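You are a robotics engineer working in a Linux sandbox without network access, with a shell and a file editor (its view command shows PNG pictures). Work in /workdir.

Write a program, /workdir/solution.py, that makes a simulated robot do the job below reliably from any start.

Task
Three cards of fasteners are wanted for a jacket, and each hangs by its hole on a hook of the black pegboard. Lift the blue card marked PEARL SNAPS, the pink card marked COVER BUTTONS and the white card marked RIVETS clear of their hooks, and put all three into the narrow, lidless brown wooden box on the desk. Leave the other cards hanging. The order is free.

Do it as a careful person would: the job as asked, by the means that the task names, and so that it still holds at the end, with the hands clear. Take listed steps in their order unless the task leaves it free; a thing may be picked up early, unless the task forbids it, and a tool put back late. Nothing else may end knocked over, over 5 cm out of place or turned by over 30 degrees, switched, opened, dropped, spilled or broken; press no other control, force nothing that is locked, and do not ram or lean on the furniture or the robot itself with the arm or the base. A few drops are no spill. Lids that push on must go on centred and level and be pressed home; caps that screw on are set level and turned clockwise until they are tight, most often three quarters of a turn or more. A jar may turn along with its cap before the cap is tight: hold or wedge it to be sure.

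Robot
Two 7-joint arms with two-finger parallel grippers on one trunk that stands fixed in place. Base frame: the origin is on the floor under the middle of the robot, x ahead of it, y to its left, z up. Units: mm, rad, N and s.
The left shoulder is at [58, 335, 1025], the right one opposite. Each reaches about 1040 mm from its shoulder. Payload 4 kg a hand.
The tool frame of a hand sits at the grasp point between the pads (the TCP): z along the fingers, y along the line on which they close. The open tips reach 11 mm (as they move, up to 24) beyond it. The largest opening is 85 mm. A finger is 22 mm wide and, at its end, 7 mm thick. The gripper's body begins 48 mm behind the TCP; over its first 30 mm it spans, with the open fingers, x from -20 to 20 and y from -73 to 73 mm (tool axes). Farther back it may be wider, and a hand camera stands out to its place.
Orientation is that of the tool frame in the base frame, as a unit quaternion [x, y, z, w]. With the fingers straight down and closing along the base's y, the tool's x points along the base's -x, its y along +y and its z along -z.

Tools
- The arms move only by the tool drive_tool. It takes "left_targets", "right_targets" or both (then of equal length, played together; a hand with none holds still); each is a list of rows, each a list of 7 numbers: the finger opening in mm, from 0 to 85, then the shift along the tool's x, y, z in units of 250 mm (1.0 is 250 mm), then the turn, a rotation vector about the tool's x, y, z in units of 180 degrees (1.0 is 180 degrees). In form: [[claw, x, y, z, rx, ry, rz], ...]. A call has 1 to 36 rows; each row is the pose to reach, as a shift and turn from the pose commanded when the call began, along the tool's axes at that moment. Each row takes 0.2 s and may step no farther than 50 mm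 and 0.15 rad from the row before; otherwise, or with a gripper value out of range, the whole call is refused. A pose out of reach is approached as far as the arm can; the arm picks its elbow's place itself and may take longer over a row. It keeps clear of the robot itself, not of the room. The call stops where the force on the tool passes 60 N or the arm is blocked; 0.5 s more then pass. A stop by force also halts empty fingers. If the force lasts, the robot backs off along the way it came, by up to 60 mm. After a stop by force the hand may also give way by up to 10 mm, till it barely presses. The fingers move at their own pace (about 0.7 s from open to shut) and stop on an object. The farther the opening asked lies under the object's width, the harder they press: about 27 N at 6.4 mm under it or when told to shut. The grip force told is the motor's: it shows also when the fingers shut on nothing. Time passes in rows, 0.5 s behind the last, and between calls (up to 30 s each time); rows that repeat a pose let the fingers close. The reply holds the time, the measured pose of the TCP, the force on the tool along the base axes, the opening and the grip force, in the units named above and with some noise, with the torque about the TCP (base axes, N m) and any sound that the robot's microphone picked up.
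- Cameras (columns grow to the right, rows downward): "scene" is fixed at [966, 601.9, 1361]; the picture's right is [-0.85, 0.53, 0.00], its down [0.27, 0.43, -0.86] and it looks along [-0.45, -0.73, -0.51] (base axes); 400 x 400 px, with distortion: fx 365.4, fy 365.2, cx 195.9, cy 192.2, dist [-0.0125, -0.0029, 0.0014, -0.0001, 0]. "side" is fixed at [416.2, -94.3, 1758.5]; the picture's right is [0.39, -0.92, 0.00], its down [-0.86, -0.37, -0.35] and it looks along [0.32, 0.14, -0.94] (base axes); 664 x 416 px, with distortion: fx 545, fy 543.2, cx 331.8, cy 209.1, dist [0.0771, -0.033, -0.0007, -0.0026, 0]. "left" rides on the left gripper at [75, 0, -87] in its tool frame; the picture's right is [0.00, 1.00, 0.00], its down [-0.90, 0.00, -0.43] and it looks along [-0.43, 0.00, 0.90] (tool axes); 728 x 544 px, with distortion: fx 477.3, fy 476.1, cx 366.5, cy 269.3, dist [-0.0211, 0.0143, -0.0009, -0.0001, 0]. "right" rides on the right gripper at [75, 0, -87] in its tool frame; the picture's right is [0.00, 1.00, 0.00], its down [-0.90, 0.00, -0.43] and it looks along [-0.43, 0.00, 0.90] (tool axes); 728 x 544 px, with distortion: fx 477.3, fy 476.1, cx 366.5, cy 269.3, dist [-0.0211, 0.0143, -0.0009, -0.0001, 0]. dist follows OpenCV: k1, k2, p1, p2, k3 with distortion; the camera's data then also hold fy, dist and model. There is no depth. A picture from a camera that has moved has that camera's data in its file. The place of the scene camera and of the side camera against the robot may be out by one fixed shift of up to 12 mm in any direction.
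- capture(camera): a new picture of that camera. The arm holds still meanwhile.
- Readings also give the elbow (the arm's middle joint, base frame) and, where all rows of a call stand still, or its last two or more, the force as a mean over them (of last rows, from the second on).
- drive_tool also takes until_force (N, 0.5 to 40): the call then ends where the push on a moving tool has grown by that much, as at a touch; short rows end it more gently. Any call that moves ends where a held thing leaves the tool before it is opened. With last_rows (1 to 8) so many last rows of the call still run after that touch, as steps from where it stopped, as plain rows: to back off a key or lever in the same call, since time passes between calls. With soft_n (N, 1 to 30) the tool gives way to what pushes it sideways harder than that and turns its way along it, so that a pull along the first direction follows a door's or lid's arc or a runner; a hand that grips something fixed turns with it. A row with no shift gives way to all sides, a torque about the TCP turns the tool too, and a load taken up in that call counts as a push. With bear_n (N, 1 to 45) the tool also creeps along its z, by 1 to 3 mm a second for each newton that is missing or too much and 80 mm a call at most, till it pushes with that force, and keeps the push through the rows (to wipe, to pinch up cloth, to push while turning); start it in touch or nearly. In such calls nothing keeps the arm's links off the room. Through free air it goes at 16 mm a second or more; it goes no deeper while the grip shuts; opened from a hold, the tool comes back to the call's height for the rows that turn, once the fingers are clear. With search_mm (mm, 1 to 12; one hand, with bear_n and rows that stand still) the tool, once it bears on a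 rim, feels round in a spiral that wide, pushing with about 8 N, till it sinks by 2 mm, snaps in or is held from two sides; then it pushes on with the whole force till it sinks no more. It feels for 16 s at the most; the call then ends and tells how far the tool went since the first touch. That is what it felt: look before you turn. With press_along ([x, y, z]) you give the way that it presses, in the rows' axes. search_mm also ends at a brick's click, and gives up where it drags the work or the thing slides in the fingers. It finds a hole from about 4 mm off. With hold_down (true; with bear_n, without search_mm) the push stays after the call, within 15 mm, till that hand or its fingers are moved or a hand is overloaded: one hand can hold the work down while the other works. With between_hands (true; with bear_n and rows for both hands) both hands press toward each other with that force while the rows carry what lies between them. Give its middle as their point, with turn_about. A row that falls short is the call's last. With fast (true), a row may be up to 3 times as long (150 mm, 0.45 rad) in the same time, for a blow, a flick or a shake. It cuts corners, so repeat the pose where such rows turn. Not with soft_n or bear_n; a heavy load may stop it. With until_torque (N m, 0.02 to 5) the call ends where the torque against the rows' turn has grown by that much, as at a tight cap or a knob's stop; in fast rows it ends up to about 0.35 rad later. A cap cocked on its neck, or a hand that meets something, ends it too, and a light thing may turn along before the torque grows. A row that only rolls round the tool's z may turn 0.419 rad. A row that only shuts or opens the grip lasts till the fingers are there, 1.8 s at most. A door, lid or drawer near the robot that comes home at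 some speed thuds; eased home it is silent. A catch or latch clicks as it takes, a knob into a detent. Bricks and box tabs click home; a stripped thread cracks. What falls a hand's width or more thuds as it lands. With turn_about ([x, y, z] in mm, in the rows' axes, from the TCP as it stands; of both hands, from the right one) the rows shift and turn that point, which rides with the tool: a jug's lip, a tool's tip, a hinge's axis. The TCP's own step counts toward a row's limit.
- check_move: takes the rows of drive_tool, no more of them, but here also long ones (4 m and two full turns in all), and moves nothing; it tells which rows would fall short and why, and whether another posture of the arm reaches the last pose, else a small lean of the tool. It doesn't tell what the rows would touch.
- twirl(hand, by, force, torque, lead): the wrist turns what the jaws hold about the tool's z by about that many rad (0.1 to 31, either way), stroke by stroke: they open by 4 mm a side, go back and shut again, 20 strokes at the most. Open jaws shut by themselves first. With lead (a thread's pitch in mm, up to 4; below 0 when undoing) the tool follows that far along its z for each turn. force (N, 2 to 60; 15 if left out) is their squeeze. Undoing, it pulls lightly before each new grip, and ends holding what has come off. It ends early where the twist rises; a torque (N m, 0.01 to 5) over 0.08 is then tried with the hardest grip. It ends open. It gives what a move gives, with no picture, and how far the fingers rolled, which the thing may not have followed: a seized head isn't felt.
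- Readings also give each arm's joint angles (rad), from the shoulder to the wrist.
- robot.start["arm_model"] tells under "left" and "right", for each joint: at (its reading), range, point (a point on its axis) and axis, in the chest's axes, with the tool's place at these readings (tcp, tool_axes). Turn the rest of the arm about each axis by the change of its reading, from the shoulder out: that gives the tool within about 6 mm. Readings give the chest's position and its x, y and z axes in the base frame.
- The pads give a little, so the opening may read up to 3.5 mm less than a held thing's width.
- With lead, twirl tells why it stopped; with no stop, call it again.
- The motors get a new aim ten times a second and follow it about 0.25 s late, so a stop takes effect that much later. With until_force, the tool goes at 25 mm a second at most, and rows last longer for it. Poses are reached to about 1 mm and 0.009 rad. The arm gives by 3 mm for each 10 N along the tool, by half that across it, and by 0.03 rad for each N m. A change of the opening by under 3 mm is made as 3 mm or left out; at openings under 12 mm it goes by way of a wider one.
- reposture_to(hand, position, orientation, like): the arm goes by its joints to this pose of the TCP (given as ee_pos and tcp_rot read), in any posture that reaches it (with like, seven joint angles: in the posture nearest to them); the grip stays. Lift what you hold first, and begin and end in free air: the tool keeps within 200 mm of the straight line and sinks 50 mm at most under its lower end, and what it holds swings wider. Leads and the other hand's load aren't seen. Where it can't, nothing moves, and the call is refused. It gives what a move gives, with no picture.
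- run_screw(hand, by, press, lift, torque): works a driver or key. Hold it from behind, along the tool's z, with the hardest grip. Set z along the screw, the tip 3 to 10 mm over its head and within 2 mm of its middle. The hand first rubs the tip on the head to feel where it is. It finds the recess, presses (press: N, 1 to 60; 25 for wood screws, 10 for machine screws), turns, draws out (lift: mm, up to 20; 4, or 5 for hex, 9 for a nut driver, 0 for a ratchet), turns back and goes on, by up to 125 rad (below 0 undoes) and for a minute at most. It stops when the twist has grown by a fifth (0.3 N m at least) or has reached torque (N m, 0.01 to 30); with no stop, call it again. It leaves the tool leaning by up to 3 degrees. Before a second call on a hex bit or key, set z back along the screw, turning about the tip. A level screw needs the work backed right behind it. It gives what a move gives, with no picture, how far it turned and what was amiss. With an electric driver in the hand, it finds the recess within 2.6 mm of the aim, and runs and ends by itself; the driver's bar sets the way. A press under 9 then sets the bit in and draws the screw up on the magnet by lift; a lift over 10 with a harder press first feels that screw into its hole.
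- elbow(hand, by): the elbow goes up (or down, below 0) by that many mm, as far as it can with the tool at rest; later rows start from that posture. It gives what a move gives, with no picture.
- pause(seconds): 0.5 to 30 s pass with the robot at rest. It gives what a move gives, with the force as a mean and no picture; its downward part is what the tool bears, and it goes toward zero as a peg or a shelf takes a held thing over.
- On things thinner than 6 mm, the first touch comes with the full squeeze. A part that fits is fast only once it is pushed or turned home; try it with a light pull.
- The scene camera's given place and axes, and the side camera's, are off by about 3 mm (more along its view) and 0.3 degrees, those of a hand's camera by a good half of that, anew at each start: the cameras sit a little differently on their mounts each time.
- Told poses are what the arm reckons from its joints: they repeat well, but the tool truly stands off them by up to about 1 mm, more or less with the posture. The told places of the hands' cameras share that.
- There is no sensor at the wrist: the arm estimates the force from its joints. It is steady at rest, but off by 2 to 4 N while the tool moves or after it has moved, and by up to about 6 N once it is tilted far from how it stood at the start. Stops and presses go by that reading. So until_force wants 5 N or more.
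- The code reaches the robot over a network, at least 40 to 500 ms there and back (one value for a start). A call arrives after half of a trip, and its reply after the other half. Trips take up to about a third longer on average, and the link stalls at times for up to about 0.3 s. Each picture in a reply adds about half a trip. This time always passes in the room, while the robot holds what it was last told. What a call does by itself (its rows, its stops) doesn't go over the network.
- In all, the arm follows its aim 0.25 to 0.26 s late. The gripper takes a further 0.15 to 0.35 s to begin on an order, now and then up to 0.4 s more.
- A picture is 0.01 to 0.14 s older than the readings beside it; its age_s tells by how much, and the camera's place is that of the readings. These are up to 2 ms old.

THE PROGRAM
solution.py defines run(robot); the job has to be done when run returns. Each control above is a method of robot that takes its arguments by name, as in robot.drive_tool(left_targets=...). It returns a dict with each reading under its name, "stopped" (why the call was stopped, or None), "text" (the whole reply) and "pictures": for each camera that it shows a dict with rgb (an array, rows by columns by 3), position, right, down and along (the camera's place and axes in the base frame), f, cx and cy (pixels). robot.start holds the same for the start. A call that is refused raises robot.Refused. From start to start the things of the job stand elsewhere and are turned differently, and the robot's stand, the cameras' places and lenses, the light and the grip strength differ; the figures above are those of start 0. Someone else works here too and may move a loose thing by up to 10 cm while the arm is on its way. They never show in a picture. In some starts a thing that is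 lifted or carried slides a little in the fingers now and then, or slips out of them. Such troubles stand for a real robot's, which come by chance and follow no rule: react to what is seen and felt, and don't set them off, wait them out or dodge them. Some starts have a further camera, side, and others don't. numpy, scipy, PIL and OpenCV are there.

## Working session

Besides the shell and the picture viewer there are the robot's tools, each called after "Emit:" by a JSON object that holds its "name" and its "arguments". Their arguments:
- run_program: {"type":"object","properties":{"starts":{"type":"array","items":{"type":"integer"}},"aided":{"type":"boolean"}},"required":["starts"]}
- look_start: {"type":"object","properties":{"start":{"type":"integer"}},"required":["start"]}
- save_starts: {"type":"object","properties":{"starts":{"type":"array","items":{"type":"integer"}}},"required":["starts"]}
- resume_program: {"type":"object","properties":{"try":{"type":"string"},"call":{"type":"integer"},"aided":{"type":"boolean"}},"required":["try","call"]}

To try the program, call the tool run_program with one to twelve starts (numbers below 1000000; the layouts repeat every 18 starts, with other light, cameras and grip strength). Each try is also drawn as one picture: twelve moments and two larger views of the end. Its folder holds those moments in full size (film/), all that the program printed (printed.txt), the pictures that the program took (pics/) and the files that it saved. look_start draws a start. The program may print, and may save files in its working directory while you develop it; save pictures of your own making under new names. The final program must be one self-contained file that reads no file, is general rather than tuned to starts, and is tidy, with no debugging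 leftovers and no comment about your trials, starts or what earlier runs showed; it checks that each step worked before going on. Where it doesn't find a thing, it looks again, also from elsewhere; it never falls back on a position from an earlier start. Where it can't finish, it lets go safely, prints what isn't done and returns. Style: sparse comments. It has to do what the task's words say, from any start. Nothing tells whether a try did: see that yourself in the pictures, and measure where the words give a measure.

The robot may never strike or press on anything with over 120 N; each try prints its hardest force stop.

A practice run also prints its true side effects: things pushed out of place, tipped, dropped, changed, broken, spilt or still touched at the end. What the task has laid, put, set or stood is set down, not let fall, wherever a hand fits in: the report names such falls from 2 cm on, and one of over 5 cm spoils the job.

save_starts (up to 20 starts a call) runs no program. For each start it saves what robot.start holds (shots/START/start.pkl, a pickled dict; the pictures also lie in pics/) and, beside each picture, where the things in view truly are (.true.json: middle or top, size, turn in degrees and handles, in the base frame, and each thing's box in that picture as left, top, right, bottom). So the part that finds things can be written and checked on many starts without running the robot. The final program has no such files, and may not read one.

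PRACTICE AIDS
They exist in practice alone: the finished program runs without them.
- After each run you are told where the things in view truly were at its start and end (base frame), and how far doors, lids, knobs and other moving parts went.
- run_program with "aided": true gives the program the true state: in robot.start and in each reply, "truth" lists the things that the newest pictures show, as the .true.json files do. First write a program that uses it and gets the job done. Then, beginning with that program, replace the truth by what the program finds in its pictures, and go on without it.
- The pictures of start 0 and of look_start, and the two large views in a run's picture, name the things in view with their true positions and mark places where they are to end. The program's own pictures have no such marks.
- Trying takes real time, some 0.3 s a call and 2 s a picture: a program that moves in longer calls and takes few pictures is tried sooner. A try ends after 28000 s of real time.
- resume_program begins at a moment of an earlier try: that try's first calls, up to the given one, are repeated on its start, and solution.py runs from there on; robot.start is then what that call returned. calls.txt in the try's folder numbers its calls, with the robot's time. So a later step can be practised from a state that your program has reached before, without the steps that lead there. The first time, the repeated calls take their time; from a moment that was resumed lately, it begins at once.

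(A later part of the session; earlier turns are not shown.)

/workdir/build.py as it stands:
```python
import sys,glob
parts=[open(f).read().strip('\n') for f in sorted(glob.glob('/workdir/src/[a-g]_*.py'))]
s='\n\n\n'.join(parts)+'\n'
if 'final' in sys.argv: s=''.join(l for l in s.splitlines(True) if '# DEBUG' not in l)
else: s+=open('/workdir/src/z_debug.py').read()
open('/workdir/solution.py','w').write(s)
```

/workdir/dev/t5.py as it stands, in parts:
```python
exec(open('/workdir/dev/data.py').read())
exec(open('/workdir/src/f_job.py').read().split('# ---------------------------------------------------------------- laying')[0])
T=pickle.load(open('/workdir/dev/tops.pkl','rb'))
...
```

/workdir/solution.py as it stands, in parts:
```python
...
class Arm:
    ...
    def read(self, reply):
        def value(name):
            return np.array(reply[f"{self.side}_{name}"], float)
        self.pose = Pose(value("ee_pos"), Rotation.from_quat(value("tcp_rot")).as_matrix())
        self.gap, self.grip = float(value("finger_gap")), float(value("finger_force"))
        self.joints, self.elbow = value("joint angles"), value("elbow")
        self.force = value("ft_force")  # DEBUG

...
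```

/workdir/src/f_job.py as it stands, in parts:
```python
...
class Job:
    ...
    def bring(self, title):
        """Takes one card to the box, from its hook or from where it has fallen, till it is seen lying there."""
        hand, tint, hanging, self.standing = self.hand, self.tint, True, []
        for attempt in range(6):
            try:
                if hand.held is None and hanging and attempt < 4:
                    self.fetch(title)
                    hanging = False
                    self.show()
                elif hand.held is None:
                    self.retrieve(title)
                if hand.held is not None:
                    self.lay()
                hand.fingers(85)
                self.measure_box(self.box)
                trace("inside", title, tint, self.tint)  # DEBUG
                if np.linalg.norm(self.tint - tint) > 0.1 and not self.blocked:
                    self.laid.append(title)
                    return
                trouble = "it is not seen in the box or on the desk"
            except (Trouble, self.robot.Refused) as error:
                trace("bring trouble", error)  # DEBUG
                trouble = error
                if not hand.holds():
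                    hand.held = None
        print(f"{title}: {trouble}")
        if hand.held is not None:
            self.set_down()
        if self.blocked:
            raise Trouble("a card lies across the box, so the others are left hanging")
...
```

```bash
cd /workdir; python3 - <<'E'
p='src/f_job.py'
s=open(p).read()
s=s.replace('''        hand, tint, hanging, self.standing = self.hand, self.tint, True, []
''','''        hand, tint, hanging, self.standing = self.hand, self.tint, True, []
        trouble = "it is not seen in the box or on the desk"
''')
s=s.replace('''                    return
                trouble = "it is not seen in the box or on the desk"
''','''                    return
''')
open(p,'w').write(s)
E
sed -n '/def bring/,/def work/p' src/f_job.py; python3 build.py final; python3 dev/lint.py; grep -c -i -E "debug|trace|truth" solution.py; mkdir -p dev/src_041; cp src/* dev/src_041/; cp solution.py dev/solution_041.py
```

```text
    def bring(self, title):
        """Takes one card to the box, from its hook or from where it has fallen, till it is seen lying there."""
        hand, tint, hanging, self.standing = self.hand, self.tint, True, []
        trouble = "it is not seen in the box or on the desk"
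        for attempt in range(6):
            try:
                if hand.held is None and hanging and attempt < 4:
                    self.fetch(title)
                    hanging = False
                    self.show()
                elif hand.held is None:
                    self.retrieve(title)
                if hand.held is not None:
                    self.lay()
                hand.fingers(85)
                self.measure_box(self.box)
                trace("inside", title, tint, self.tint)  # DEBUG
                if np.linalg.norm(self.tint - tint) > 0.1 and not self.blocked:
                    self.laid.append(title)
                    return
            except (Trouble, self.robot.Refused) as error:
                trace("bring trouble", error)  # DEBUG
                trouble = error
                if not hand.holds():
                    hand.held = None
        print(f"{title}: {trouble}")
        if hand.held is not None:
            self.set_down()
        if self.blocked:
            raise Trouble("a card lies across the box, so the others are left hanging")

    def work(self):
unused var finger_outline _eye
1397 lines False False
0
```

Emit:
{"name": "run_program", "arguments": {"starts": [5000,5001,5002,5003,5004,5005,5006,5007,5008,5009,5010,5011]}}

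```text
start 5000: the program ran to its end; ended at 210 s after 114 calls; force stops 0; side effects: none; picture: runs/041_start5000/film.png
truly, at the start (base frame, mm): notions card middle [678.0, -395.0, 1011.0], turned -135.0 degrees; carved oak box middle [721.0, -57.0, 793.0], turned -72.0 degrees; notions card middle [771.0, -290.0, 1011.0], turned -135.0 degrees; notions card middle [864.0, -185.0, 1012.0], turned -135.0 degrees; sewing box lid middle [516.0, 219.0, 872.0], turned to -0.0 degrees (shut 0.0, open 100.0); sewing machine handwheel middle [629.0, 247.0, 950.0], turned to 0.0 degrees (shut 0.0, open 360.0); sunflower sewing box middle [516.0, 219.0, 810.0], turned 135.0 degrees; paint bottle middle [676.0, -379.0, 1179.0], turned -118.0 degrees; paint bottle middle [616.0, -439.0, 1187.0], turned -125.0 degrees; notions card middle [567.0, -482.0, 1012.0], turned -135.0 degrees; paint bottle middle [708.0, -347.0, 1186.0], turned -131.0 degrees; paint bottle middle [584.0, -471.0, 1195.0], turned -131.0 degrees; paint bottle middle [740.0, -315.0, 1186.0], turned -143.0 degrees; paint bottle middle [552.0, -503.0, 1189.0], turned -124.0 degrees; paint bottle middle [771.0, -284.0, 1183.0], turned -139.0 degrees; sewing machine stitch dial middle [621.0, 362.0, 860.0], turned to 0.0 degrees (shut 0.0, open 120.0)
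truly, at the end (base frame, mm): notions card middle [722.0, -61.0, 785.0], turned -162.0 degrees; carved oak box middle [721.0, -57.0, 793.0], turned -72.0 degrees; notions card middle [722.0, -61.0, 789.0], turned -162.0 degrees; notions card middle [720.0, -56.0, 792.0], turned -162.0 degrees; sewing machine handwheel middle [629.0, 247.0, 950.0], turned to 0.0 degrees (shut 0.0, open 360.0); paint bottle middle [771.0, -284.0, 1183.0], turned -139.0 degrees; paint bottle middle [803.0, -252.0, 1183.0], turned -122.0 degrees; paint bottle middle [740.0, -315.0, 1186.0], turned -143.0 degrees; paint bottle middle [835.0, -220.0, 1183.0], turned -154.0 degrees; paint bottle middle [708.0, -347.0, 1186.0], turned -131.0 degrees; paint bottle middle [676.0, -379.0, 1179.0], turned -118.0 degrees; sewing box lid middle [516.0, 219.0, 872.0], turned to -0.0 degrees (shut 0.0, open 100.0); paint bottle middle [616.0, -439.0, 1187.0], turned -125.0 degrees; notions card middle [975.0, -98.0, 1011.0], turned -135.0 degrees; sewing machine middle [774.0, 392.0, 898.0], turned -135.0 degrees; notions card middle [567.0, -482.0, 1012.0], turned -135.0 degrees
truly, parts that move: sewing box lid turns from 0 (shut) to 100 (open) degrees: -0 at the start, -0 to -0 on the way, -0 at the end; sewing machine handwheel turns from 0 (shut) to 360 (open) degrees: 0 at the start, 0 to 0 on the way, 0 at the end; sewing machine stitch dial turns from 0 (shut) to 120 (open) degrees: 0 at the start, 0 to 0 on the way, 0 at the end
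All three cards are in the box.

start 5001: the program ran to its end; ended at 191 s after 103 calls; force stops 0; side effects: none; picture: runs/041_start5001/film.png
truly, at the start (base frame, mm): notions card middle [642.0, -360.0, 1011.0], turned -135.0 degrees; carved oak box middle [746.0, -42.0, 793.0], turned -176.0 degrees; notions card middle [736.0, -255.0, 1011.0], turned -135.0 degrees; notions card middle [829.0, -150.0, 1012.0], turned -135.0 degrees; notions card middle [345.0, -657.0, 1011.0], turned -135.0 degrees; notions card middle [439.0, -552.0, 1011.0], turned -135.0 degrees; notions card middle [340.0, -651.0, 851.0], turned -135.0 degrees; paint bottle middle [517.0, -467.0, 1189.0], turned -124.0 degrees; notions card middle [433.0, -546.0, 852.0], turned -135.0 degrees; sewing machine handwheel middle [594.0, 282.0, 950.0], turned to 0.0 degrees (shut 0.0, open 360.0); notions card middle [532.0, -447.0, 1012.0], turned -135.0 degrees; sewing box lid middle [481.0, 255.0, 872.0], turned to -0.0 degrees (shut 0.0, open 100.0); paint bottle middle [549.0, -436.0, 1195.0], turned -131.0 degrees; paint bottle middle [581.0, -404.0, 1187.0], turned -125.0 degrees; notions card middle [543.0, -459.0, 851.0], turned -135.0 degrees; sunflower sewing box middle [481.0, 255.0, 810.0], turned 135.0 degrees
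truly, at the end (base frame, mm): notions card middle [746.0, -42.0, 785.0], turned 94.0 degrees; carved oak box middle [746.0, -42.0, 793.0], turned -176.0 degrees; notions card middle [748.0, -42.0, 789.0], turned 94.0 degrees; notions card middle [745.0, -42.0, 792.0], turned 94.0 degrees; paint bottle middle [768.0, -216.0, 1183.0], turned -122.0 degrees; paint bottle middle [736.0, -248.0, 1183.0], turned -139.0 degrees; paint bottle middle [800.0, -185.0, 1183.0], turned -154.0 degrees; sewing machine handwheel middle [594.0, 282.0, 950.0], turned to 0.0 degrees (shut 0.0, open 360.0); paint bottle middle [704.0, -280.0, 1186.0], turned -143.0 degrees; paint bottle middle [672.0, -312.0, 1186.0], turned -131.0 degrees; paint bottle middle [641.0, -344.0, 1179.0], turned -118.0 degrees; notions card middle [939.0, -63.0, 1011.0], turned -135.0 degrees; sewing box lid middle [481.0, 255.0, 872.0], turned to -0.0 degrees (shut 0.0, open 100.0); paint bottle middle [581.0, -404.0, 1187.0], turned -125.0 degrees; notions card middle [934.0, -57.0, 851.0], turned -135.0 degrees; sewing machine middle [739.0, 428.0, 898.0], turned -135.0 degrees
truly, parts that move: sewing machine handwheel turns from 0 (shut) to 360 (open) degrees: 0 at the start, 0 to 0 on the way, 0 at the end; sewing box lid turns from 0 (shut) to 100 (open) degrees: -0 at the start, -0 to -0 on the way, -0 at the end; sewing machine stitch dial turns from 0 (shut) to 120 (open) degrees: 0 at the start, 0 to 0 on the way, 0 at the end
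All three cards are in the box.

start 5002: the program ran to its end; ended at 220 s after 108 calls; force stops 0; side effects: none; picture: runs/041_start5002/film.png
truly, at the start (base frame, mm): notions card middle [678.0, -324.0, 1011.0], turned -135.0 degrees; carved oak box middle [764.0, -10.0, 793.0], turned -19.0 degrees; notions card middle [771.0, -220.0, 1011.0], turned -135.0 degrees; notions card middle [864.0, -115.0, 1012.0], turned -135.0 degrees; notions card middle [381.0, -621.0, 1011.0], turned -135.0 degrees; notions card middle [474.0, -517.0, 1011.0], turned -135.0 degrees; sewing box lid middle [516.0, 290.0, 872.0], turned to -0.0 degrees (shut 0.0, open 100.0); notions card middle [375.0, -616.0, 851.0], turned -135.0 degrees; sewing machine handwheel middle [629.0, 318.0, 950.0], turned to 0.0 degrees (shut 0.0, open 360.0); paint bottle middle [552.0, -432.0, 1189.0], turned -124.0 degrees; notions card middle [468.0, -511.0, 852.0], turned -135.0 degrees; notions card middle [567.0, -412.0, 1012.0], turned -135.0 degrees; sunflower sewing box middle [516.0, 290.0, 810.0], turned 135.0 degrees; paint bottle middle [584.0, -400.0, 1195.0], turned -131.0 degrees; paint bottle middle [616.0, -368.0, 1187.0], turned -125.0 degrees; sewing machine stitch dial middle [621.0, 433.0, 860.0], turned to 0.0 degrees (shut 0.0, open 120.0)
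truly, at the end (base frame, mm): notions card middle [763.0, -10.0, 785.0], turned -109.0 degrees; carved oak box middle [764.0, -10.0, 793.0], turned -19.0 degrees; notions card middle [763.0, -10.0, 789.0], turned -109.0 degrees; notions card middle [761.0, -9.0, 792.0], turned -109.0 degrees; paint bottle middle [771.0, -213.0, 1183.0], turned -139.0 degrees; paint bottle middle [803.0, -181.0, 1183.0], turned -122.0 degrees; sewing machine handwheel middle [629.0, 318.0, 950.0], turned to 0.0 degrees (shut 0.0, open 360.0); paint bottle middle [740.0, -245.0, 1186.0], turned -143.0 degrees; paint bottle middle [835.0, -149.0, 1183.0], turned -154.0 degrees; paint bottle middle [708.0, -276.0, 1186.0], turned -131.0 degrees; paint bottle middle [676.0, -308.0, 1179.0], turned -118.0 degrees; sewing box lid middle [516.0, 290.0, 872.0], turned to -0.0 degrees (shut 0.0, open 100.0); notions card middle [975.0, -27.0, 1011.0], turned -135.0 degrees; paint bottle middle [616.0, -368.0, 1187.0], turned -125.0 degrees; notions card middle [567.0, -412.0, 1012.0], turned -135.0 degrees; notions card middle [969.0, -22.0, 851.0], turned -135.0 degrees
truly, parts that move: sewing box lid turns from 0 (shut) to 100 (open) degrees: -0 at the start, -0 to -0 on the way, -0 at the end; sewing machine handwheel turns from 0 (shut) to 360 (open) degrees: 0 at the start, 0 to 0 on the way, 0 at the end; sewing machine stitch dial turns from 0 (shut) to 120 (open) degrees: 0 at the start, 0 to 0 on the way, 0 at the end; open carton back flap turns from 90 (shut) to -40 (open) degrees: -0 at the start, -0 to -0 on the way, -0 at the end
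All three cards are in the box.

start 5003: the program ran to its end; ended at 212 s after 114 calls; force stops 0; side effects: none; picture: runs/041_start5003/film.png
truly, at the start (base frame, mm): notions card middle [607.0, -324.0, 1011.0], turned -135.0 degrees; carved oak box middle [723.0, -35.0, 793.0], turned 112.0 degrees; notions card middle [700.0, -220.0, 1011.0], turned -135.0 degrees; notions card middle [794.0, -115.0, 1012.0], turned -135.0 degrees; sewing machine handwheel middle [558.0, 318.0, 950.0], turned to 0.0 degrees (shut 0.0, open 360.0); sewing box lid middle [445.0, 290.0, 872.0], turned to -0.0 degrees (shut 0.0, open 100.0); notions card middle [310.0, -621.0, 1011.0], turned -135.0 degrees; paint bottle middle [482.0, -432.0, 1189.0], turned -124.0 degrees; notions card middle [403.0, -517.0, 1011.0], turned -135.0 degrees; sunflower sewing box middle [445.0, 290.0, 810.0], turned 135.0 degrees; sewing machine stitch dial middle [550.0, 433.0, 860.0], turned to 0.0 degrees (shut 0.0, open 120.0); paint bottle middle [513.0, -400.0, 1195.0], turned -131.0 degrees; sewing machine power switch middle [535.0, 433.0, 790.0], slid to 0.0 (shut 0.0, open 20.0); paint bottle middle [545.0, -368.0, 1187.0], turned -125.0 degrees; notions card middle [497.0, -412.0, 1012.0], turned -135.0 degrees; sewing machine middle [704.0, 463.0, 898.0], turned -135.0 degrees
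truly, at the end (base frame, mm): notions card middle [723.0, -34.0, 785.0], turned -158.0 degrees; carved oak box middle [723.0, -35.0, 793.0], turned 112.0 degrees; notions card middle [722.0, -33.0, 789.0], turned -158.0 degrees; notions card middle [723.0, -33.0, 792.0], turned -158.0 degrees; paint bottle middle [701.0, -213.0, 1183.0], turned -139.0 degrees; paint bottle middle [733.0, -181.0, 1183.0], turned -122.0 degrees; paint bottle middle [764.0, -149.0, 1183.0], turned -154.0 degrees; paint bottle middle [669.0, -245.0, 1186.0], turned -143.0 degrees; paint bottle middle [637.0, -276.0, 1186.0], turned -131.0 degrees; sewing machine handwheel middle [558.0, 318.0, 950.0], turned to 0.0 degrees (shut 0.0, open 360.0); paint bottle middle [605.0, -308.0, 1179.0], turned -118.0 degrees; notions card middle [904.0, -27.0, 1011.0], turned -135.0 degrees; paint bottle middle [545.0, -368.0, 1187.0], turned -125.0 degrees; sewing box lid middle [445.0, 290.0, 872.0], turned to -0.0 degrees (shut 0.0, open 100.0); notions card middle [497.0, -412.0, 1012.0], turned -135.0 degrees; notions card middle [898.0, -22.0, 851.0], turned -135.0 degrees
truly, parts that move: sewing machine handwheel turns from 0 (shut) to 360 (open) degrees: 0 at the start, 0 to 0 on the way, 0 at the end; sewing box lid turns from 0 (shut) to 100 (open) degrees: -0 at the start, -0 to -0 on the way, -0 at the end; sewing machine stitch dial turns from 0 (shut) to 120 (open) degrees: 0 at the start, 0 to 0 on the way, 0 at the end; sewing machine power switch slides from 0 (shut) to 20 (open) mm: 0 at the start, 0 to 0 on the way, 0 at the end
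All three cards are in the box.

start 5004: the program ran to its end; ended at 207 s after 111 calls; force stops 0; side effects: none; picture: runs/041_start5004/film.png
truly, at the start (base frame, mm): notions card middle [678.0, -324.0, 1011.0], turned -135.0 degrees; carved oak box middle [737.0, 78.0, 793.0], turned -41.0 degrees; notions card middle [771.0, -220.0, 1011.0], turned -135.0 degrees; notions card middle [864.0, -115.0, 1012.0], turned -135.0 degrees; sewing machine handwheel middle [629.0, 318.0, 950.0], turned to 0.0 degrees (shut 0.0, open 360.0); sewing box lid middle [516.0, 290.0, 872.0], turned to -0.0 degrees (shut 0.0, open 100.0); sewing machine stitch dial middle [621.0, 433.0, 860.0], turned to 0.0 degrees (shut 0.0, open 120.0); sunflower sewing box middle [516.0, 290.0, 810.0], turned 135.0 degrees; paint bottle middle [676.0, -308.0, 1179.0], turned -118.0 degrees; paint bottle middle [616.0, -368.0, 1187.0], turned -125.0 degrees; sewing machine power switch middle [606.0, 433.0, 790.0], slid to 0.0 (shut 0.0, open 20.0); notions card middle [567.0, -412.0, 1012.0], turned -135.0 degrees; paint bottle middle [708.0, -276.0, 1186.0], turned -131.0 degrees; paint bottle middle [584.0, -400.0, 1195.0], turned -131.0 degrees; sewing machine middle [774.0, 463.0, 898.0], turned -135.0 degrees; paint bottle middle [552.0, -432.0, 1189.0], turned -124.0 degrees
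truly, at the end (base frame, mm): notions card middle [734.0, 80.0, 785.0], turned -131.0 degrees; carved oak box middle [737.0, 78.0, 793.0], turned -41.0 degrees; notions card middle [734.0, 80.0, 789.0], turned -131.0 degrees; notions card middle [734.0, 80.0, 792.0], turned -131.0 degrees; sewing machine handwheel middle [629.0, 318.0, 950.0], turned to 0.0 degrees (shut 0.0, open 360.0); paint bottle middle [803.0, -181.0, 1183.0], turned -122.0 degrees; paint bottle middle [835.0, -149.0, 1183.0], turned -154.0 degrees; paint bottle middle [771.0, -213.0, 1183.0], turned -139.0 degrees; paint bottle middle [740.0, -245.0, 1186.0], turned -143.0 degrees; sewing box lid middle [516.0, 290.0, 872.0], turned to -0.0 degrees (shut 0.0, open 100.0); paint bottle middle [708.0, -276.0, 1186.0], turned -131.0 degrees; notions card middle [975.0, -27.0, 1011.0], turned -135.0 degrees; paint bottle middle [676.0, -308.0, 1179.0], turned -118.0 degrees; sewing machine cord middle [859.0, 138.0, 769.0]; sewing machine middle [774.0, 463.0, 898.0], turned -135.0 degrees; sunflower sewing box middle [516.0, 290.0, 810.0], turned 135.0 degrees
truly, parts that move: sewing machine handwheel turns from 0 (shut) to 360 (open) degrees: 0 at the start, 0 to 0 on the way, 0 at the end; sewing box lid turns from 0 (shut) to 100 (open) degrees: -0 at the start, -0 to -0 on the way, -0 at the end; sewing machine stitch dial turns from 0 (shut) to 120 (open) degrees: 0 at the start, 0 to 0 on the way, 0 at the end; sewing machine power switch slides from 0 (shut) to 20 (open) mm: 0 at the start, 0 to 0 on the way, 0 at the end; open carton back flap turns from 90 (shut) to -40 (open) degrees: -0 at the start, -0 to -0 on the way, -0 at the end
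All three cards are in the box.

start 5005: the program ran to its end; ended at 356 s after 218 calls; force stops 0; side effects: notions on the floor; notions was dropped, not set down; picture: runs/041_start5005/film.png
truly, at the start (base frame, mm): notions card middle [642.0, -360.0, 1011.0], turned -135.0 degrees; carved oak box middle [733.0, -74.0, 793.0], turned -76.0 degrees; notions card middle [736.0, -255.0, 1011.0], turned -135.0 degrees; notions card middle [829.0, -150.0, 1012.0], turned -135.0 degrees; notions card middle [345.0, -657.0, 1011.0], turned -135.0 degrees; notions card middle [439.0, -552.0, 1011.0], turned -135.0 degrees; notions card middle [340.0, -651.0, 851.0], turned -135.0 degrees; sewing box lid middle [481.0, 255.0, 872.0], turned to -0.0 degrees (shut 0.0, open 100.0); sewing machine handwheel middle [594.0, 282.0, 950.0], turned to 0.0 degrees (shut 0.0, open 360.0); notions card middle [433.0, -546.0, 852.0], turned -135.0 degrees; notions card middle [532.0, -447.0, 1012.0], turned -135.0 degrees; paint bottle middle [517.0, -467.0, 1189.0], turned -124.0 degrees; sunflower sewing box middle [481.0, 255.0, 810.0], turned 135.0 degrees; paint bottle middle [549.0, -436.0, 1195.0], turned -131.0 degrees; notions card middle [543.0, -459.0, 851.0], turned -135.0 degrees; sewing machine stitch dial middle [585.0, 398.0, 860.0], turned to 0.0 degrees (shut 0.0, open 120.0)
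truly, at the end (base frame, mm): notions card middle [732.0, -70.0, 785.0], turned -165.0 degrees; carved oak box middle [733.0, -75.0, 793.0], turned -75.0 degrees; notions card middle [472.0, -346.0, 1.0], turned -163.0 degrees; notions card middle [733.0, -74.0, 789.0], turned -165.0 degrees; paint bottle middle [736.0, -248.0, 1183.0], turned -139.0 degrees; paint bottle middle [768.0, -216.0, 1183.0], turned -122.0 degrees; paint bottle middle [704.0, -280.0, 1186.0], turned -143.0 degrees; sewing machine handwheel middle [594.0, 282.0, 950.0], turned to 0.0 degrees (shut 0.0, open 360.0); paint bottle middle [800.0, -185.0, 1183.0], turned -154.0 degrees; paint bottle middle [672.0, -312.0, 1186.0], turned -131.0 degrees; paint bottle middle [641.0, -344.0, 1179.0], turned -118.0 degrees; paint bottle middle [581.0, -404.0, 1187.0], turned -125.0 degrees; sewing box lid middle [481.0, 255.0, 872.0], turned to -0.0 degrees (shut 0.0, open 100.0); notions card middle [532.0, -447.0, 1012.0], turned -135.0 degrees; notions card middle [939.0, -63.0, 1011.0], turned -135.0 degrees; paint bottle middle [549.0, -436.0, 1195.0], turned -131.0 degrees
truly, parts that move: sewing box lid turns from 0 (shut) to 100 (open) degrees: -0 at the start, -0 to -0 on the way, -0 at the end; sewing machine handwheel turns from 0 (shut) to 360 (open) degrees: 0 at the start, 0 to 0 on the way, 0 at the end; sewing machine stitch dial turns from 0 (shut) to 120 (open) degrees: 0 at the start, 0 to 0 on the way, 0 at the end
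COVER BUTTONS: the hand did not get where it should
Not in the box: COVER BUTTONS

start 5006: the program ran to its end; ended at 183 s after 106 calls; force stops 0; side effects: none; picture: runs/041_start5006/film.png
truly, at the start (base frame, mm): notions card middle [713.0, -360.0, 1011.0], turned -135.0 degrees; carved oak box middle [826.0, -74.0, 793.0], turned 49.0 degrees; notions card middle [806.0, -255.0, 1011.0], turned -135.0 degrees; notions card middle [900.0, -150.0, 1012.0], turned -135.0 degrees; notions card middle [416.0, -657.0, 1011.0], turned -135.0 degrees; notions card middle [510.0, -552.0, 1011.0], turned -135.0 degrees; sewing box lid middle [552.0, 255.0, 872.0], turned to -0.0 degrees (shut 0.0, open 100.0); sewing machine handwheel middle [664.0, 282.0, 950.0], turned to 0.0 degrees (shut 0.0, open 360.0); notions card middle [411.0, -651.0, 851.0], turned -135.0 degrees; paint bottle middle [588.0, -467.0, 1189.0], turned -124.0 degrees; sunflower sewing box middle [552.0, 255.0, 810.0], turned 135.0 degrees; notions card middle [504.0, -546.0, 852.0], turned -135.0 degrees; notions card middle [603.0, -447.0, 1012.0], turned -135.0 degrees; paint bottle middle [619.0, -436.0, 1195.0], turned -131.0 degrees; sewing machine stitch dial middle [656.0, 398.0, 860.0], turned to 0.0 degrees (shut 0.0, open 120.0); paint bottle middle [651.0, -404.0, 1187.0], turned -125.0 degrees
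truly, at the end (base frame, mm): notions card middle [828.0, -71.0, 785.0], turned 139.0 degrees; carved oak box middle [826.0, -74.0, 793.0], turned 49.0 degrees; notions card middle [827.0, -72.0, 789.0], turned 139.0 degrees; notions card middle [828.0, -72.0, 792.0], turned 139.0 degrees; paint bottle middle [807.0, -248.0, 1183.0], turned -139.0 degrees; paint bottle middle [839.0, -216.0, 1183.0], turned -122.0 degrees; paint bottle middle [870.0, -185.0, 1183.0], turned -154.0 degrees; paint bottle middle [775.0, -280.0, 1186.0], turned -143.0 degrees; paint bottle middle [743.0, -312.0, 1186.0], turned -131.0 degrees; sewing machine handwheel middle [664.0, 282.0, 950.0], turned to 0.0 degrees (shut 0.0, open 360.0); paint bottle middle [711.0, -344.0, 1179.0], turned -118.0 degrees; notions card middle [1010.0, -63.0, 1011.0], turned -135.0 degrees; paint bottle middle [651.0, -404.0, 1187.0], turned -125.0 degrees; sewing box lid middle [552.0, 255.0, 872.0], turned to -0.0 degrees (shut 0.0, open 100.0); notions card middle [603.0, -447.0, 1012.0], turned -135.0 degrees; sewing machine stitch dial middle [656.0, 398.0, 860.0], turned to 0.0 degrees (shut 0.0, open 120.0)
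truly, parts that move: sewing box lid turns from 0 (shut) to 100 (open) degrees: -0 at the start, -0 to -0 on the way, -0 at the end; sewing machine handwheel turns from 0 (shut) to 360 (open) degrees: 0 at the start, 0 to 0 on the way, 0 at the end; sewing machine stitch dial turns from 0 (shut) to 120 (open) degrees: 0 at the start, 0 to 0 on the way, 0 at the end
All three cards are in the box.

start 5007: the program ran to its end; ended at 200 s after 114 calls; force stops 0; side effects: none; picture: runs/041_start5007/film.png
truly, at the start (base frame, mm): notions card middle [678.0, -395.0, 1011.0], turned -135.0 degrees; carved oak box middle [720.0, -50.0, 793.0], turned -43.0 degrees; notions card middle [771.0, -290.0, 1011.0], turned -135.0 degrees; notions card middle [864.0, -185.0, 1012.0], turned -135.0 degrees; notions card middle [381.0, -692.0, 1011.0], turned -135.0 degrees; notions card middle [474.0, -587.0, 1011.0], turned -135.0 degrees; sewing box lid middle [516.0, 219.0, 872.0], turned to -0.0 degrees (shut 0.0, open 100.0); sewing machine handwheel middle [629.0, 247.0, 950.0], turned to 0.0 degrees (shut 0.0, open 360.0); notions card middle [375.0, -686.0, 851.0], turned -135.0 degrees; sunflower sewing box middle [516.0, 219.0, 810.0], turned 135.0 degrees; notions card middle [468.0, -581.0, 852.0], turned -135.0 degrees; paint bottle middle [552.0, -503.0, 1189.0], turned -124.0 degrees; notions card middle [567.0, -482.0, 1012.0], turned -135.0 degrees; paint bottle middle [584.0, -471.0, 1195.0], turned -131.0 degrees; sewing machine stitch dial middle [621.0, 362.0, 860.0], turned to 0.0 degrees (shut 0.0, open 120.0); paint bottle middle [616.0, -439.0, 1187.0], turned -125.0 degrees
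truly, at the end (base frame, mm): notions card middle [719.0, -49.0, 785.0], turned -133.0 degrees; carved oak box middle [720.0, -50.0, 793.0], turned -43.0 degrees; notions card middle [720.0, -50.0, 789.0], turned -133.0 degrees; notions card middle [719.0, -49.0, 792.0], turned -133.0 degrees; sewing machine handwheel middle [629.0, 247.0, 950.0], turned to 0.0 degrees (shut 0.0, open 360.0); paint bottle middle [771.0, -284.0, 1183.0], turned -139.0 degrees; paint bottle middle [803.0, -252.0, 1183.0], turned -122.0 degrees; paint bottle middle [740.0, -315.0, 1186.0], turned -143.0 degrees; paint bottle middle [835.0, -220.0, 1183.0], turned -154.0 degrees; paint bottle middle [708.0, -347.0, 1186.0], turned -131.0 degrees; paint bottle middle [676.0, -379.0, 1179.0], turned -118.0 degrees; sewing box lid middle [516.0, 219.0, 872.0], turned to -0.0 degrees (shut 0.0, open 100.0); paint bottle middle [616.0, -439.0, 1187.0], turned -125.0 degrees; sewing machine middle [774.0, 392.0, 898.0], turned -135.0 degrees; notions card middle [975.0, -98.0, 1011.0], turned -135.0 degrees; notions card middle [567.0, -482.0, 1012.0], turned -135.0 degrees
truly, parts that move: sewing box lid turns from 0 (shut) to 100 (open) degrees: -0 at the start, -0 to -0 on the way, -0 at the end; sewing machine handwheel turns from 0 (shut) to 360 (open) degrees: 0 at the start, 0 to 0 on the way, 0 at the end; sewing machine stitch dial turns from 0 (shut) to 120 (open) degrees: 0 at the start, 0 to 0 on the way, 0 at the end; sewing machine power switch slides from 0 (shut) to 20 (open) mm: 0 at the start, 0 to 0 on the way, 0 at the end
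All three cards are in the box.

start 5008: the program ran to its end; ended at 266 s after 147 calls; force stops 0; side effects: none; picture: runs/041_start5008/film.png
truly, at the start (base frame, mm): notions card middle [642.0, -360.0, 1011.0], turned -135.0 degrees; carved oak box middle [752.0, -26.0, 793.0], turned 110.0 degrees; notions card middle [736.0, -255.0, 1011.0], turned -135.0 degrees; notions card middle [829.0, -150.0, 1012.0], turned -135.0 degrees; notions card middle [345.0, -657.0, 1011.0], turned -135.0 degrees; notions card middle [439.0, -552.0, 1011.0], turned -135.0 degrees; paint bottle middle [517.0, -467.0, 1189.0], turned -124.0 degrees; sewing machine handwheel middle [594.0, 282.0, 950.0], turned to 0.0 degrees (shut 0.0, open 360.0); sewing box lid middle [481.0, 255.0, 872.0], turned to -0.0 degrees (shut 0.0, open 100.0); paint bottle middle [549.0, -436.0, 1195.0], turned -131.0 degrees; notions card middle [532.0, -447.0, 1012.0], turned -135.0 degrees; notions card middle [340.0, -651.0, 851.0], turned -135.0 degrees; notions card middle [433.0, -546.0, 852.0], turned -135.0 degrees; paint bottle middle [581.0, -404.0, 1187.0], turned -125.0 degrees; sunflower sewing box middle [481.0, 255.0, 810.0], turned 135.0 degrees; notions card middle [543.0, -459.0, 851.0], turned -135.0 degrees
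truly, at the end (base frame, mm): notions card middle [757.0, -31.0, 785.0], turned -161.0 degrees; carved oak box middle [754.0, -23.0, 793.0], turned 109.0 degrees; notions card middle [754.0, -22.0, 789.0], turned -161.0 degrees; notions card middle [756.0, -29.0, 792.0], turned -161.0 degrees; paint bottle middle [768.0, -216.0, 1183.0], turned -122.0 degrees; sewing machine handwheel middle [594.0, 282.0, 950.0], turned to 0.0 degrees (shut 0.0, open 360.0); paint bottle middle [800.0, -185.0, 1183.0], turned -154.0 degrees; paint bottle middle [736.0, -248.0, 1183.0], turned -139.0 degrees; paint bottle middle [704.0, -280.0, 1186.0], turned -143.0 degrees; paint bottle middle [672.0, -312.0, 1186.0], turned -131.0 degrees; paint bottle middle [641.0, -344.0, 1179.0], turned -118.0 degrees; notions card middle [939.0, -63.0, 1011.0], turned -135.0 degrees; sewing box lid middle [481.0, 255.0, 872.0], turned to -0.0 degrees (shut 0.0, open 100.0); notions card middle [934.0, -57.0, 851.0], turned -135.0 degrees; paint bottle middle [581.0, -404.0, 1187.0], turned -125.0 degrees; sewing machine middle [739.0, 428.0, 898.0], turned -135.0 degrees
truly, parts that move: sewing machine handwheel turns from 0 (shut) to 360 (open) degrees: 0 at the start, 0 to 0 on the way, 0 at the end; sewing box lid turns from 0 (shut) to 100 (open) degrees: -0 at the start, -0 to -0 on the way, -0 at the end; sewing machine stitch dial turns from 0 (shut) to 120 (open) degrees: 0 at the start, 0 to 0 on the way, 0 at the end
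All three cards are in the box.

start 5009: the simulator could not run this start; take another

start 5010: the program ran to its end; ended at 227 s after 116 calls; force stops 0; side effects: none; picture: runs/041_start5010/film.png
truly, at the start (base frame, mm): notions card middle [678.0, -324.0, 1011.0], turned -135.0 degrees; carved oak box middle [739.0, -32.0, 793.0], turned 131.0 degrees; notions card middle [771.0, -220.0, 1011.0], turned -135.0 degrees; notions card middle [864.0, -115.0, 1012.0], turned -135.0 degrees; notions card middle [381.0, -621.0, 1011.0], turned -135.0 degrees; notions card middle [474.0, -517.0, 1011.0], turned -135.0 degrees; sewing box lid middle [516.0, 290.0, 872.0], turned to -0.0 degrees (shut 0.0, open 100.0); sewing machine handwheel middle [629.0, 318.0, 950.0], turned to 0.0 degrees (shut 0.0, open 360.0); notions card middle [375.0, -616.0, 851.0], turned -135.0 degrees; paint bottle middle [552.0, -432.0, 1189.0], turned -124.0 degrees; sunflower sewing box middle [516.0, 290.0, 810.0], turned 135.0 degrees; notions card middle [468.0, -511.0, 852.0], turned -135.0 degrees; notions card middle [567.0, -412.0, 1012.0], turned -135.0 degrees; paint bottle middle [584.0, -400.0, 1195.0], turned -131.0 degrees; paint bottle middle [616.0, -368.0, 1187.0], turned -125.0 degrees; sewing machine stitch dial middle [621.0, 433.0, 860.0], turned to 0.0 degrees (shut 0.0, open 120.0)
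truly, at the end (base frame, mm): notions card middle [740.0, -33.0, 785.0], turned -139.0 degrees; carved oak box middle [739.0, -32.0, 793.0], turned 131.0 degrees; notions card middle [739.0, -32.0, 789.0], turned -139.0 degrees; notions card middle [738.0, -31.0, 792.0], turned -139.0 degrees; paint bottle middle [771.0, -213.0, 1183.0], turned -139.0 degrees; paint bottle middle [740.0, -245.0, 1186.0], turned -143.0 degrees; sewing machine handwheel middle [629.0, 318.0, 950.0], turned to 0.0 degrees (shut 0.0, open 360.0); paint bottle middle [803.0, -181.0, 1183.0], turned -122.0 degrees; paint bottle middle [708.0, -276.0, 1186.0], turned -131.0 degrees; paint bottle middle [835.0, -149.0, 1183.0], turned -154.0 degrees; paint bottle middle [676.0, -308.0, 1179.0], turned -118.0 degrees; paint bottle middle [616.0, -368.0, 1187.0], turned -125.0 degrees; sewing box lid middle [516.0, 290.0, 872.0], turned to -0.0 degrees (shut 0.0, open 100.0); notions card middle [567.0, -412.0, 1012.0], turned -135.0 degrees; paint bottle middle [584.0, -400.0, 1195.0], turned -131.0 degrees; notions card middle [975.0, -27.0, 1011.0], turned -135.0 degrees
truly, parts that move: sewing box lid turns from 0 (shut) to 100 (open) degrees: -0 at the start, -0 to -0 on the way, -0 at the end; sewing machine handwheel turns from 0 (shut) to 360 (open) degrees: 0 at the start, 0 to 0 on the way, 0 at the end; sewing machine stitch dial turns from 0 (shut) to 120 (open) degrees: 0 at the start, 0 to 0 on the way, 0 at the end; sewing machine power switch slides from 0 (shut) to 20 (open) mm: 0 at the start, 0 to 0 on the way, 0 at the end; open carton back flap turns from 90 (shut) to -40 (open) degrees: -0 at the start, -0 to -0 on the way, -0 at the end
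All three cards are in the box.

start 5011: the program ran to its end; ended at 197 s after 110 calls; force stops 0; side effects: none; picture: runs/041_start5011/film.png
truly, at the start (base frame, mm): notions card middle [607.0, -324.0, 1011.0], turned -135.0 degrees; carved oak box middle [729.0, -39.0, 793.0], turned 83.0 degrees; notions card middle [700.0, -220.0, 1011.0], turned -135.0 degrees; notions card middle [794.0, -115.0, 1012.0], turned -135.0 degrees; notions card middle [310.0, -621.0, 1011.0], turned -135.0 degrees; notions card middle [403.0, -517.0, 1011.0], turned -135.0 degrees; sewing machine handwheel middle [558.0, 318.0, 950.0], turned to 0.0 degrees (shut 0.0, open 360.0); sewing box lid middle [445.0, 290.0, 872.0], turned to -0.0 degrees (shut 0.0, open 100.0); paint bottle middle [482.0, -432.0, 1189.0], turned -124.0 degrees; paint bottle middle [513.0, -400.0, 1195.0], turned -131.0 degrees; notions card middle [497.0, -412.0, 1012.0], turned -135.0 degrees; sunflower sewing box middle [445.0, 290.0, 810.0], turned 135.0 degrees; notions card middle [304.0, -616.0, 851.0], turned -135.0 degrees; paint bottle middle [545.0, -368.0, 1187.0], turned -125.0 degrees; notions card middle [398.0, -511.0, 852.0], turned -135.0 degrees; sewing machine stitch dial middle [550.0, 433.0, 860.0], turned to 0.0 degrees (shut 0.0, open 120.0)
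truly, at the end (base frame, mm): notions card middle [728.0, -43.0, 785.0], turned 173.0 degrees; carved oak box middle [729.0, -39.0, 793.0], turned 83.0 degrees; notions card middle [729.0, -37.0, 789.0], turned 173.0 degrees; notions card middle [730.0, -32.0, 792.0], turned 173.0 degrees; paint bottle middle [701.0, -213.0, 1183.0], turned -139.0 degrees; paint bottle middle [733.0, -181.0, 1183.0], turned -122.0 degrees; paint bottle middle [764.0, -149.0, 1183.0], turned -154.0 degrees; paint bottle middle [669.0, -245.0, 1186.0], turned -143.0 degrees; paint bottle middle [637.0, -276.0, 1186.0], turned -131.0 degrees; paint bottle middle [605.0, -308.0, 1179.0], turned -118.0 degrees; notions card middle [904.0, -27.0, 1011.0], turned -135.0 degrees; paint bottle middle [545.0, -368.0, 1187.0], turned -125.0 degrees; sewing box lid middle [445.0, 290.0, 872.0], turned to -0.0 degrees (shut 0.0, open 100.0); notions card middle [497.0, -412.0, 1012.0], turned -135.0 degrees; notions card middle [898.0, -22.0, 851.0], turned -135.0 degrees; sewing machine stitch dial middle [550.0, 433.0, 860.0], turned to 0.0 degrees (shut 0.0, open 120.0)
truly, parts that move: sewing machine handwheel turns from 0 (shut) to 360 (open) degrees: 0 at the start, 0 to 0 on the way, 0 at the end; sewing box lid turns from 0 (shut) to 100 (open) degrees: -0 at the start, -0 to -0 on the way, -0 at the end; sewing machine stitch dial turns from 0 (shut) to 120 (open) degrees: 0 at the start, 0 to 0 on the way, 0 at the end; open carton back flap turns from 90 (shut) to -40 (open) degrees: -0 at the start, -0 to -0 on the way, -0 at the end
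All three cards are in the box.
```

```bash
cd /workdir; sed -n '40,90p' runs/041_start5005/calls.txt | awk '{printf "%s:%s:%s ", $1,$2,substr($4,1,3)}'; echo; ls runs/041_start5005/pics | grep png | tr '\n' ' '; echo; cat dev/mont.py; cat dev/hack3.py
```

```text
40:84.2:dri 41:85.5:dri 42:87.2:dri 43:89.7:dri 44:91.0:elb 45:93.3:dri 46:94.8:elb 47:95.0:cap 48:95.3:cap 49:97.6:dri 50:99.9:dri 51:102.0:dri 52:104.1:dri 53:104.3:cap 54:107.0:dri 55:107.2:cap 56:109.5:dri 57:112.0:dri 58:114.2:dri 59:118.7:dri 60:120.0:dri 61:123.2:dri 62:124.7:dri 63:126.1:dri 64:127.4:elb 65:127.6:cap 66:130.7:dri 67:132.9:dri 68:135.0:dri 69:137.1:dri 70:139.2:dri 71:139.4:cap 72:143.8:dri 73:145.7:dri 74:147.7:dri 75:149.6:dri 76:152.2:dri 77:152.4:cap 78:152.7:cap 79:157.8:dri 80:159.9:dri 81:160.1:cap 82:162.8:dri 83:164.3:dri 84:166.4:dri 85:168.4:dri 86:171.2:dri 87:171.3:cap 88:171.6:cap 89:176.7:dri 90:178.8:dri 
000_left.png 000_right.png 000_scene.png 000_side.png 006_left.png 014_left.png 015_right.png 022_right.png 025_right.png 038_left.png 047_left.png 050_left.png 061_left.png 062_right.png 069_right.png 071_right.png 084_left.png 091_left.png 099_left.png 100_right.png 103_left.png 110_left.png 111_right.png 115_left.png 121_left.png 122_right.png 129_right.png 133_right.png 135_right.png 137_right.png 139_right.png 142_right.png 145_left.png 146_right.png 149_right.png 151_right.png 154_right.png 156_right.png 158_right.png 160_right.png 163_left.png 164_right.png 168_right.png 170_right.png 172_right.png 174_right.png 176_right.png 179_right.png 182_left.png 183_right.png 186_right.png 188_right.png 190_right.png 193_right.png 195_right.png 197_right.png 200_left.png 201_right.png 204_right.png 206_right.png 209_right.png 211_right.png 213_right.png 215_right.png 218_left.png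 219_right.png 225_right.png 227_right.png 237_left.png 243_left.png 246_left.png 253_left.png 255_right.png 
import sys,cv2,numpy as np
def mont(fs,cols=2,w=560,out='/workdir/dev/v.png'):
    ims=[]
    for f in fs:
        im=cv2.imread(f) if isinstance(f,str) else f
        h=int(w*.75); s=min(w/im.shape[1],h/im.shape[0]); im=cv2.resize(im,None,fx=s,fy=s,interpolation=cv2.INTER_AREA)
        t=np.zeros((h,w,3),np.uint8); t[:im.shape[0],:im.shape[1]]=im[:h,:w]
        if isinstance(f,str): cv2.putText(t,'/'.join(f.split('/')[-3::2])[:-4],(3,14),0,.45,(0,255,0),1)
        ims.append(t)
    while len(ims)%cols: ims.append(np.zeros_like(ims[0]))
    cv2.imwrite(out,np.vstack([np.hstack(ims[i:i+cols]) for i in range(0,len(ims),cols)]))
if __name__=='__main__': mont(sys.argv[3:],int(sys.argv[1]),int(sys.argv[2]))


# dev only: goes on from the moment when the first card has fallen
def run(robot):
    job = Job(robot)
    job.hand.fingers(85)
    job.survey()
    fetch = job.fetch
    job.fetch = lambda title: None if title == "PEARL SNAPS" else fetch(title)
    job.show = lambda: job.hand.held is None or Job.show(job)
    try:
        for title in WANTED:
            job.bring(title)
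    except (Trouble, robot.Refused) as error:
        print(f"Stopped: {error}")
    print(job.laid)
```

View /workdir/runs/041_start5005/film.png

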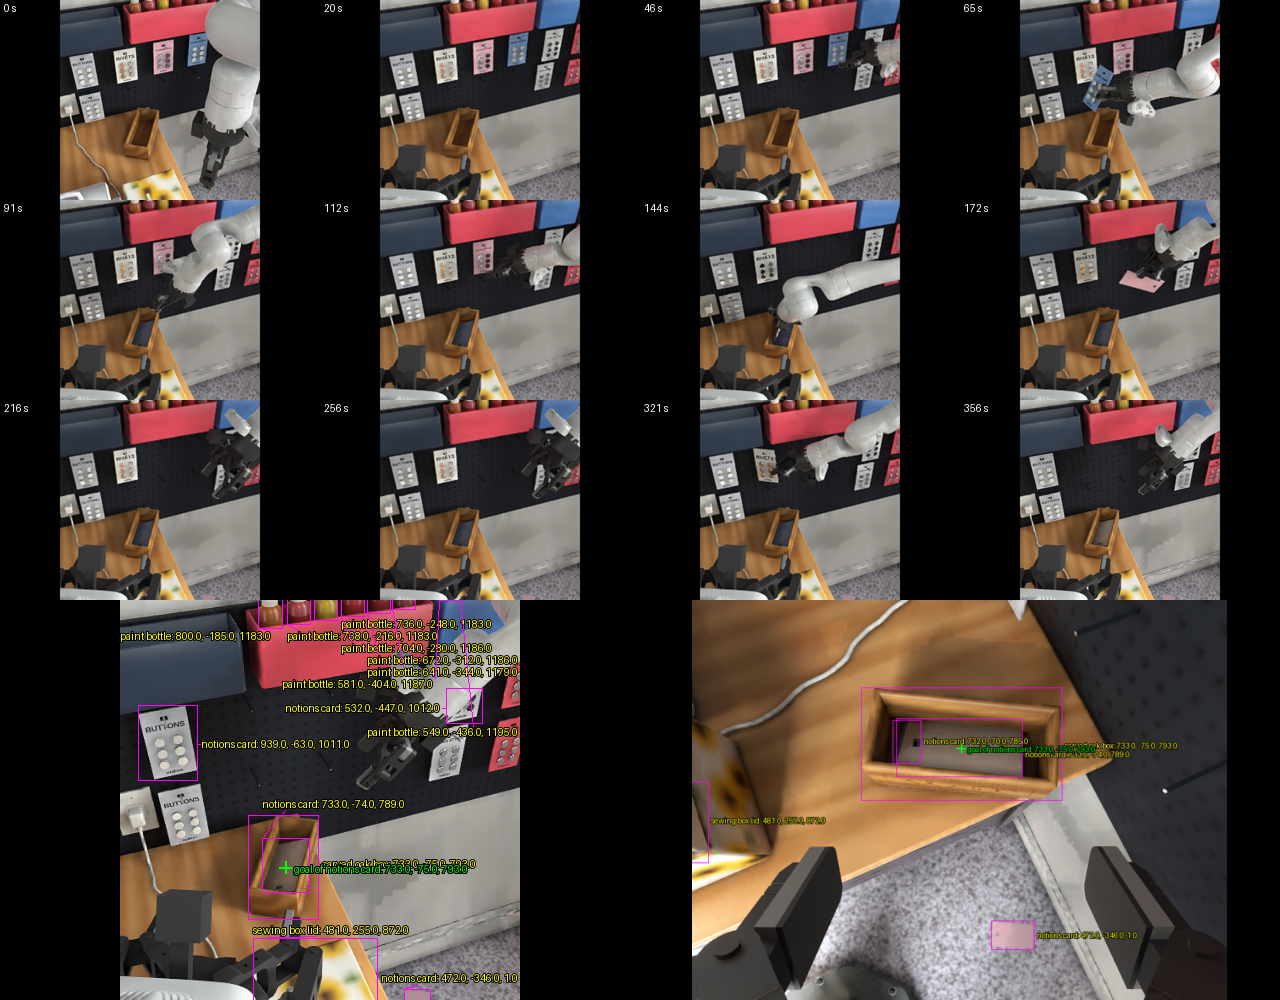

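```bash
cd /workdir; python3 build.py; cd runs/041_start5005/pics; python3 ../../../dev/mont.py 3 420 062_right.png 061_left.png 084_left.png 091_left.png 099_left.png 100_right.png 103_left.png 110_left.png 111_right.png
```

```text
(no output)
```

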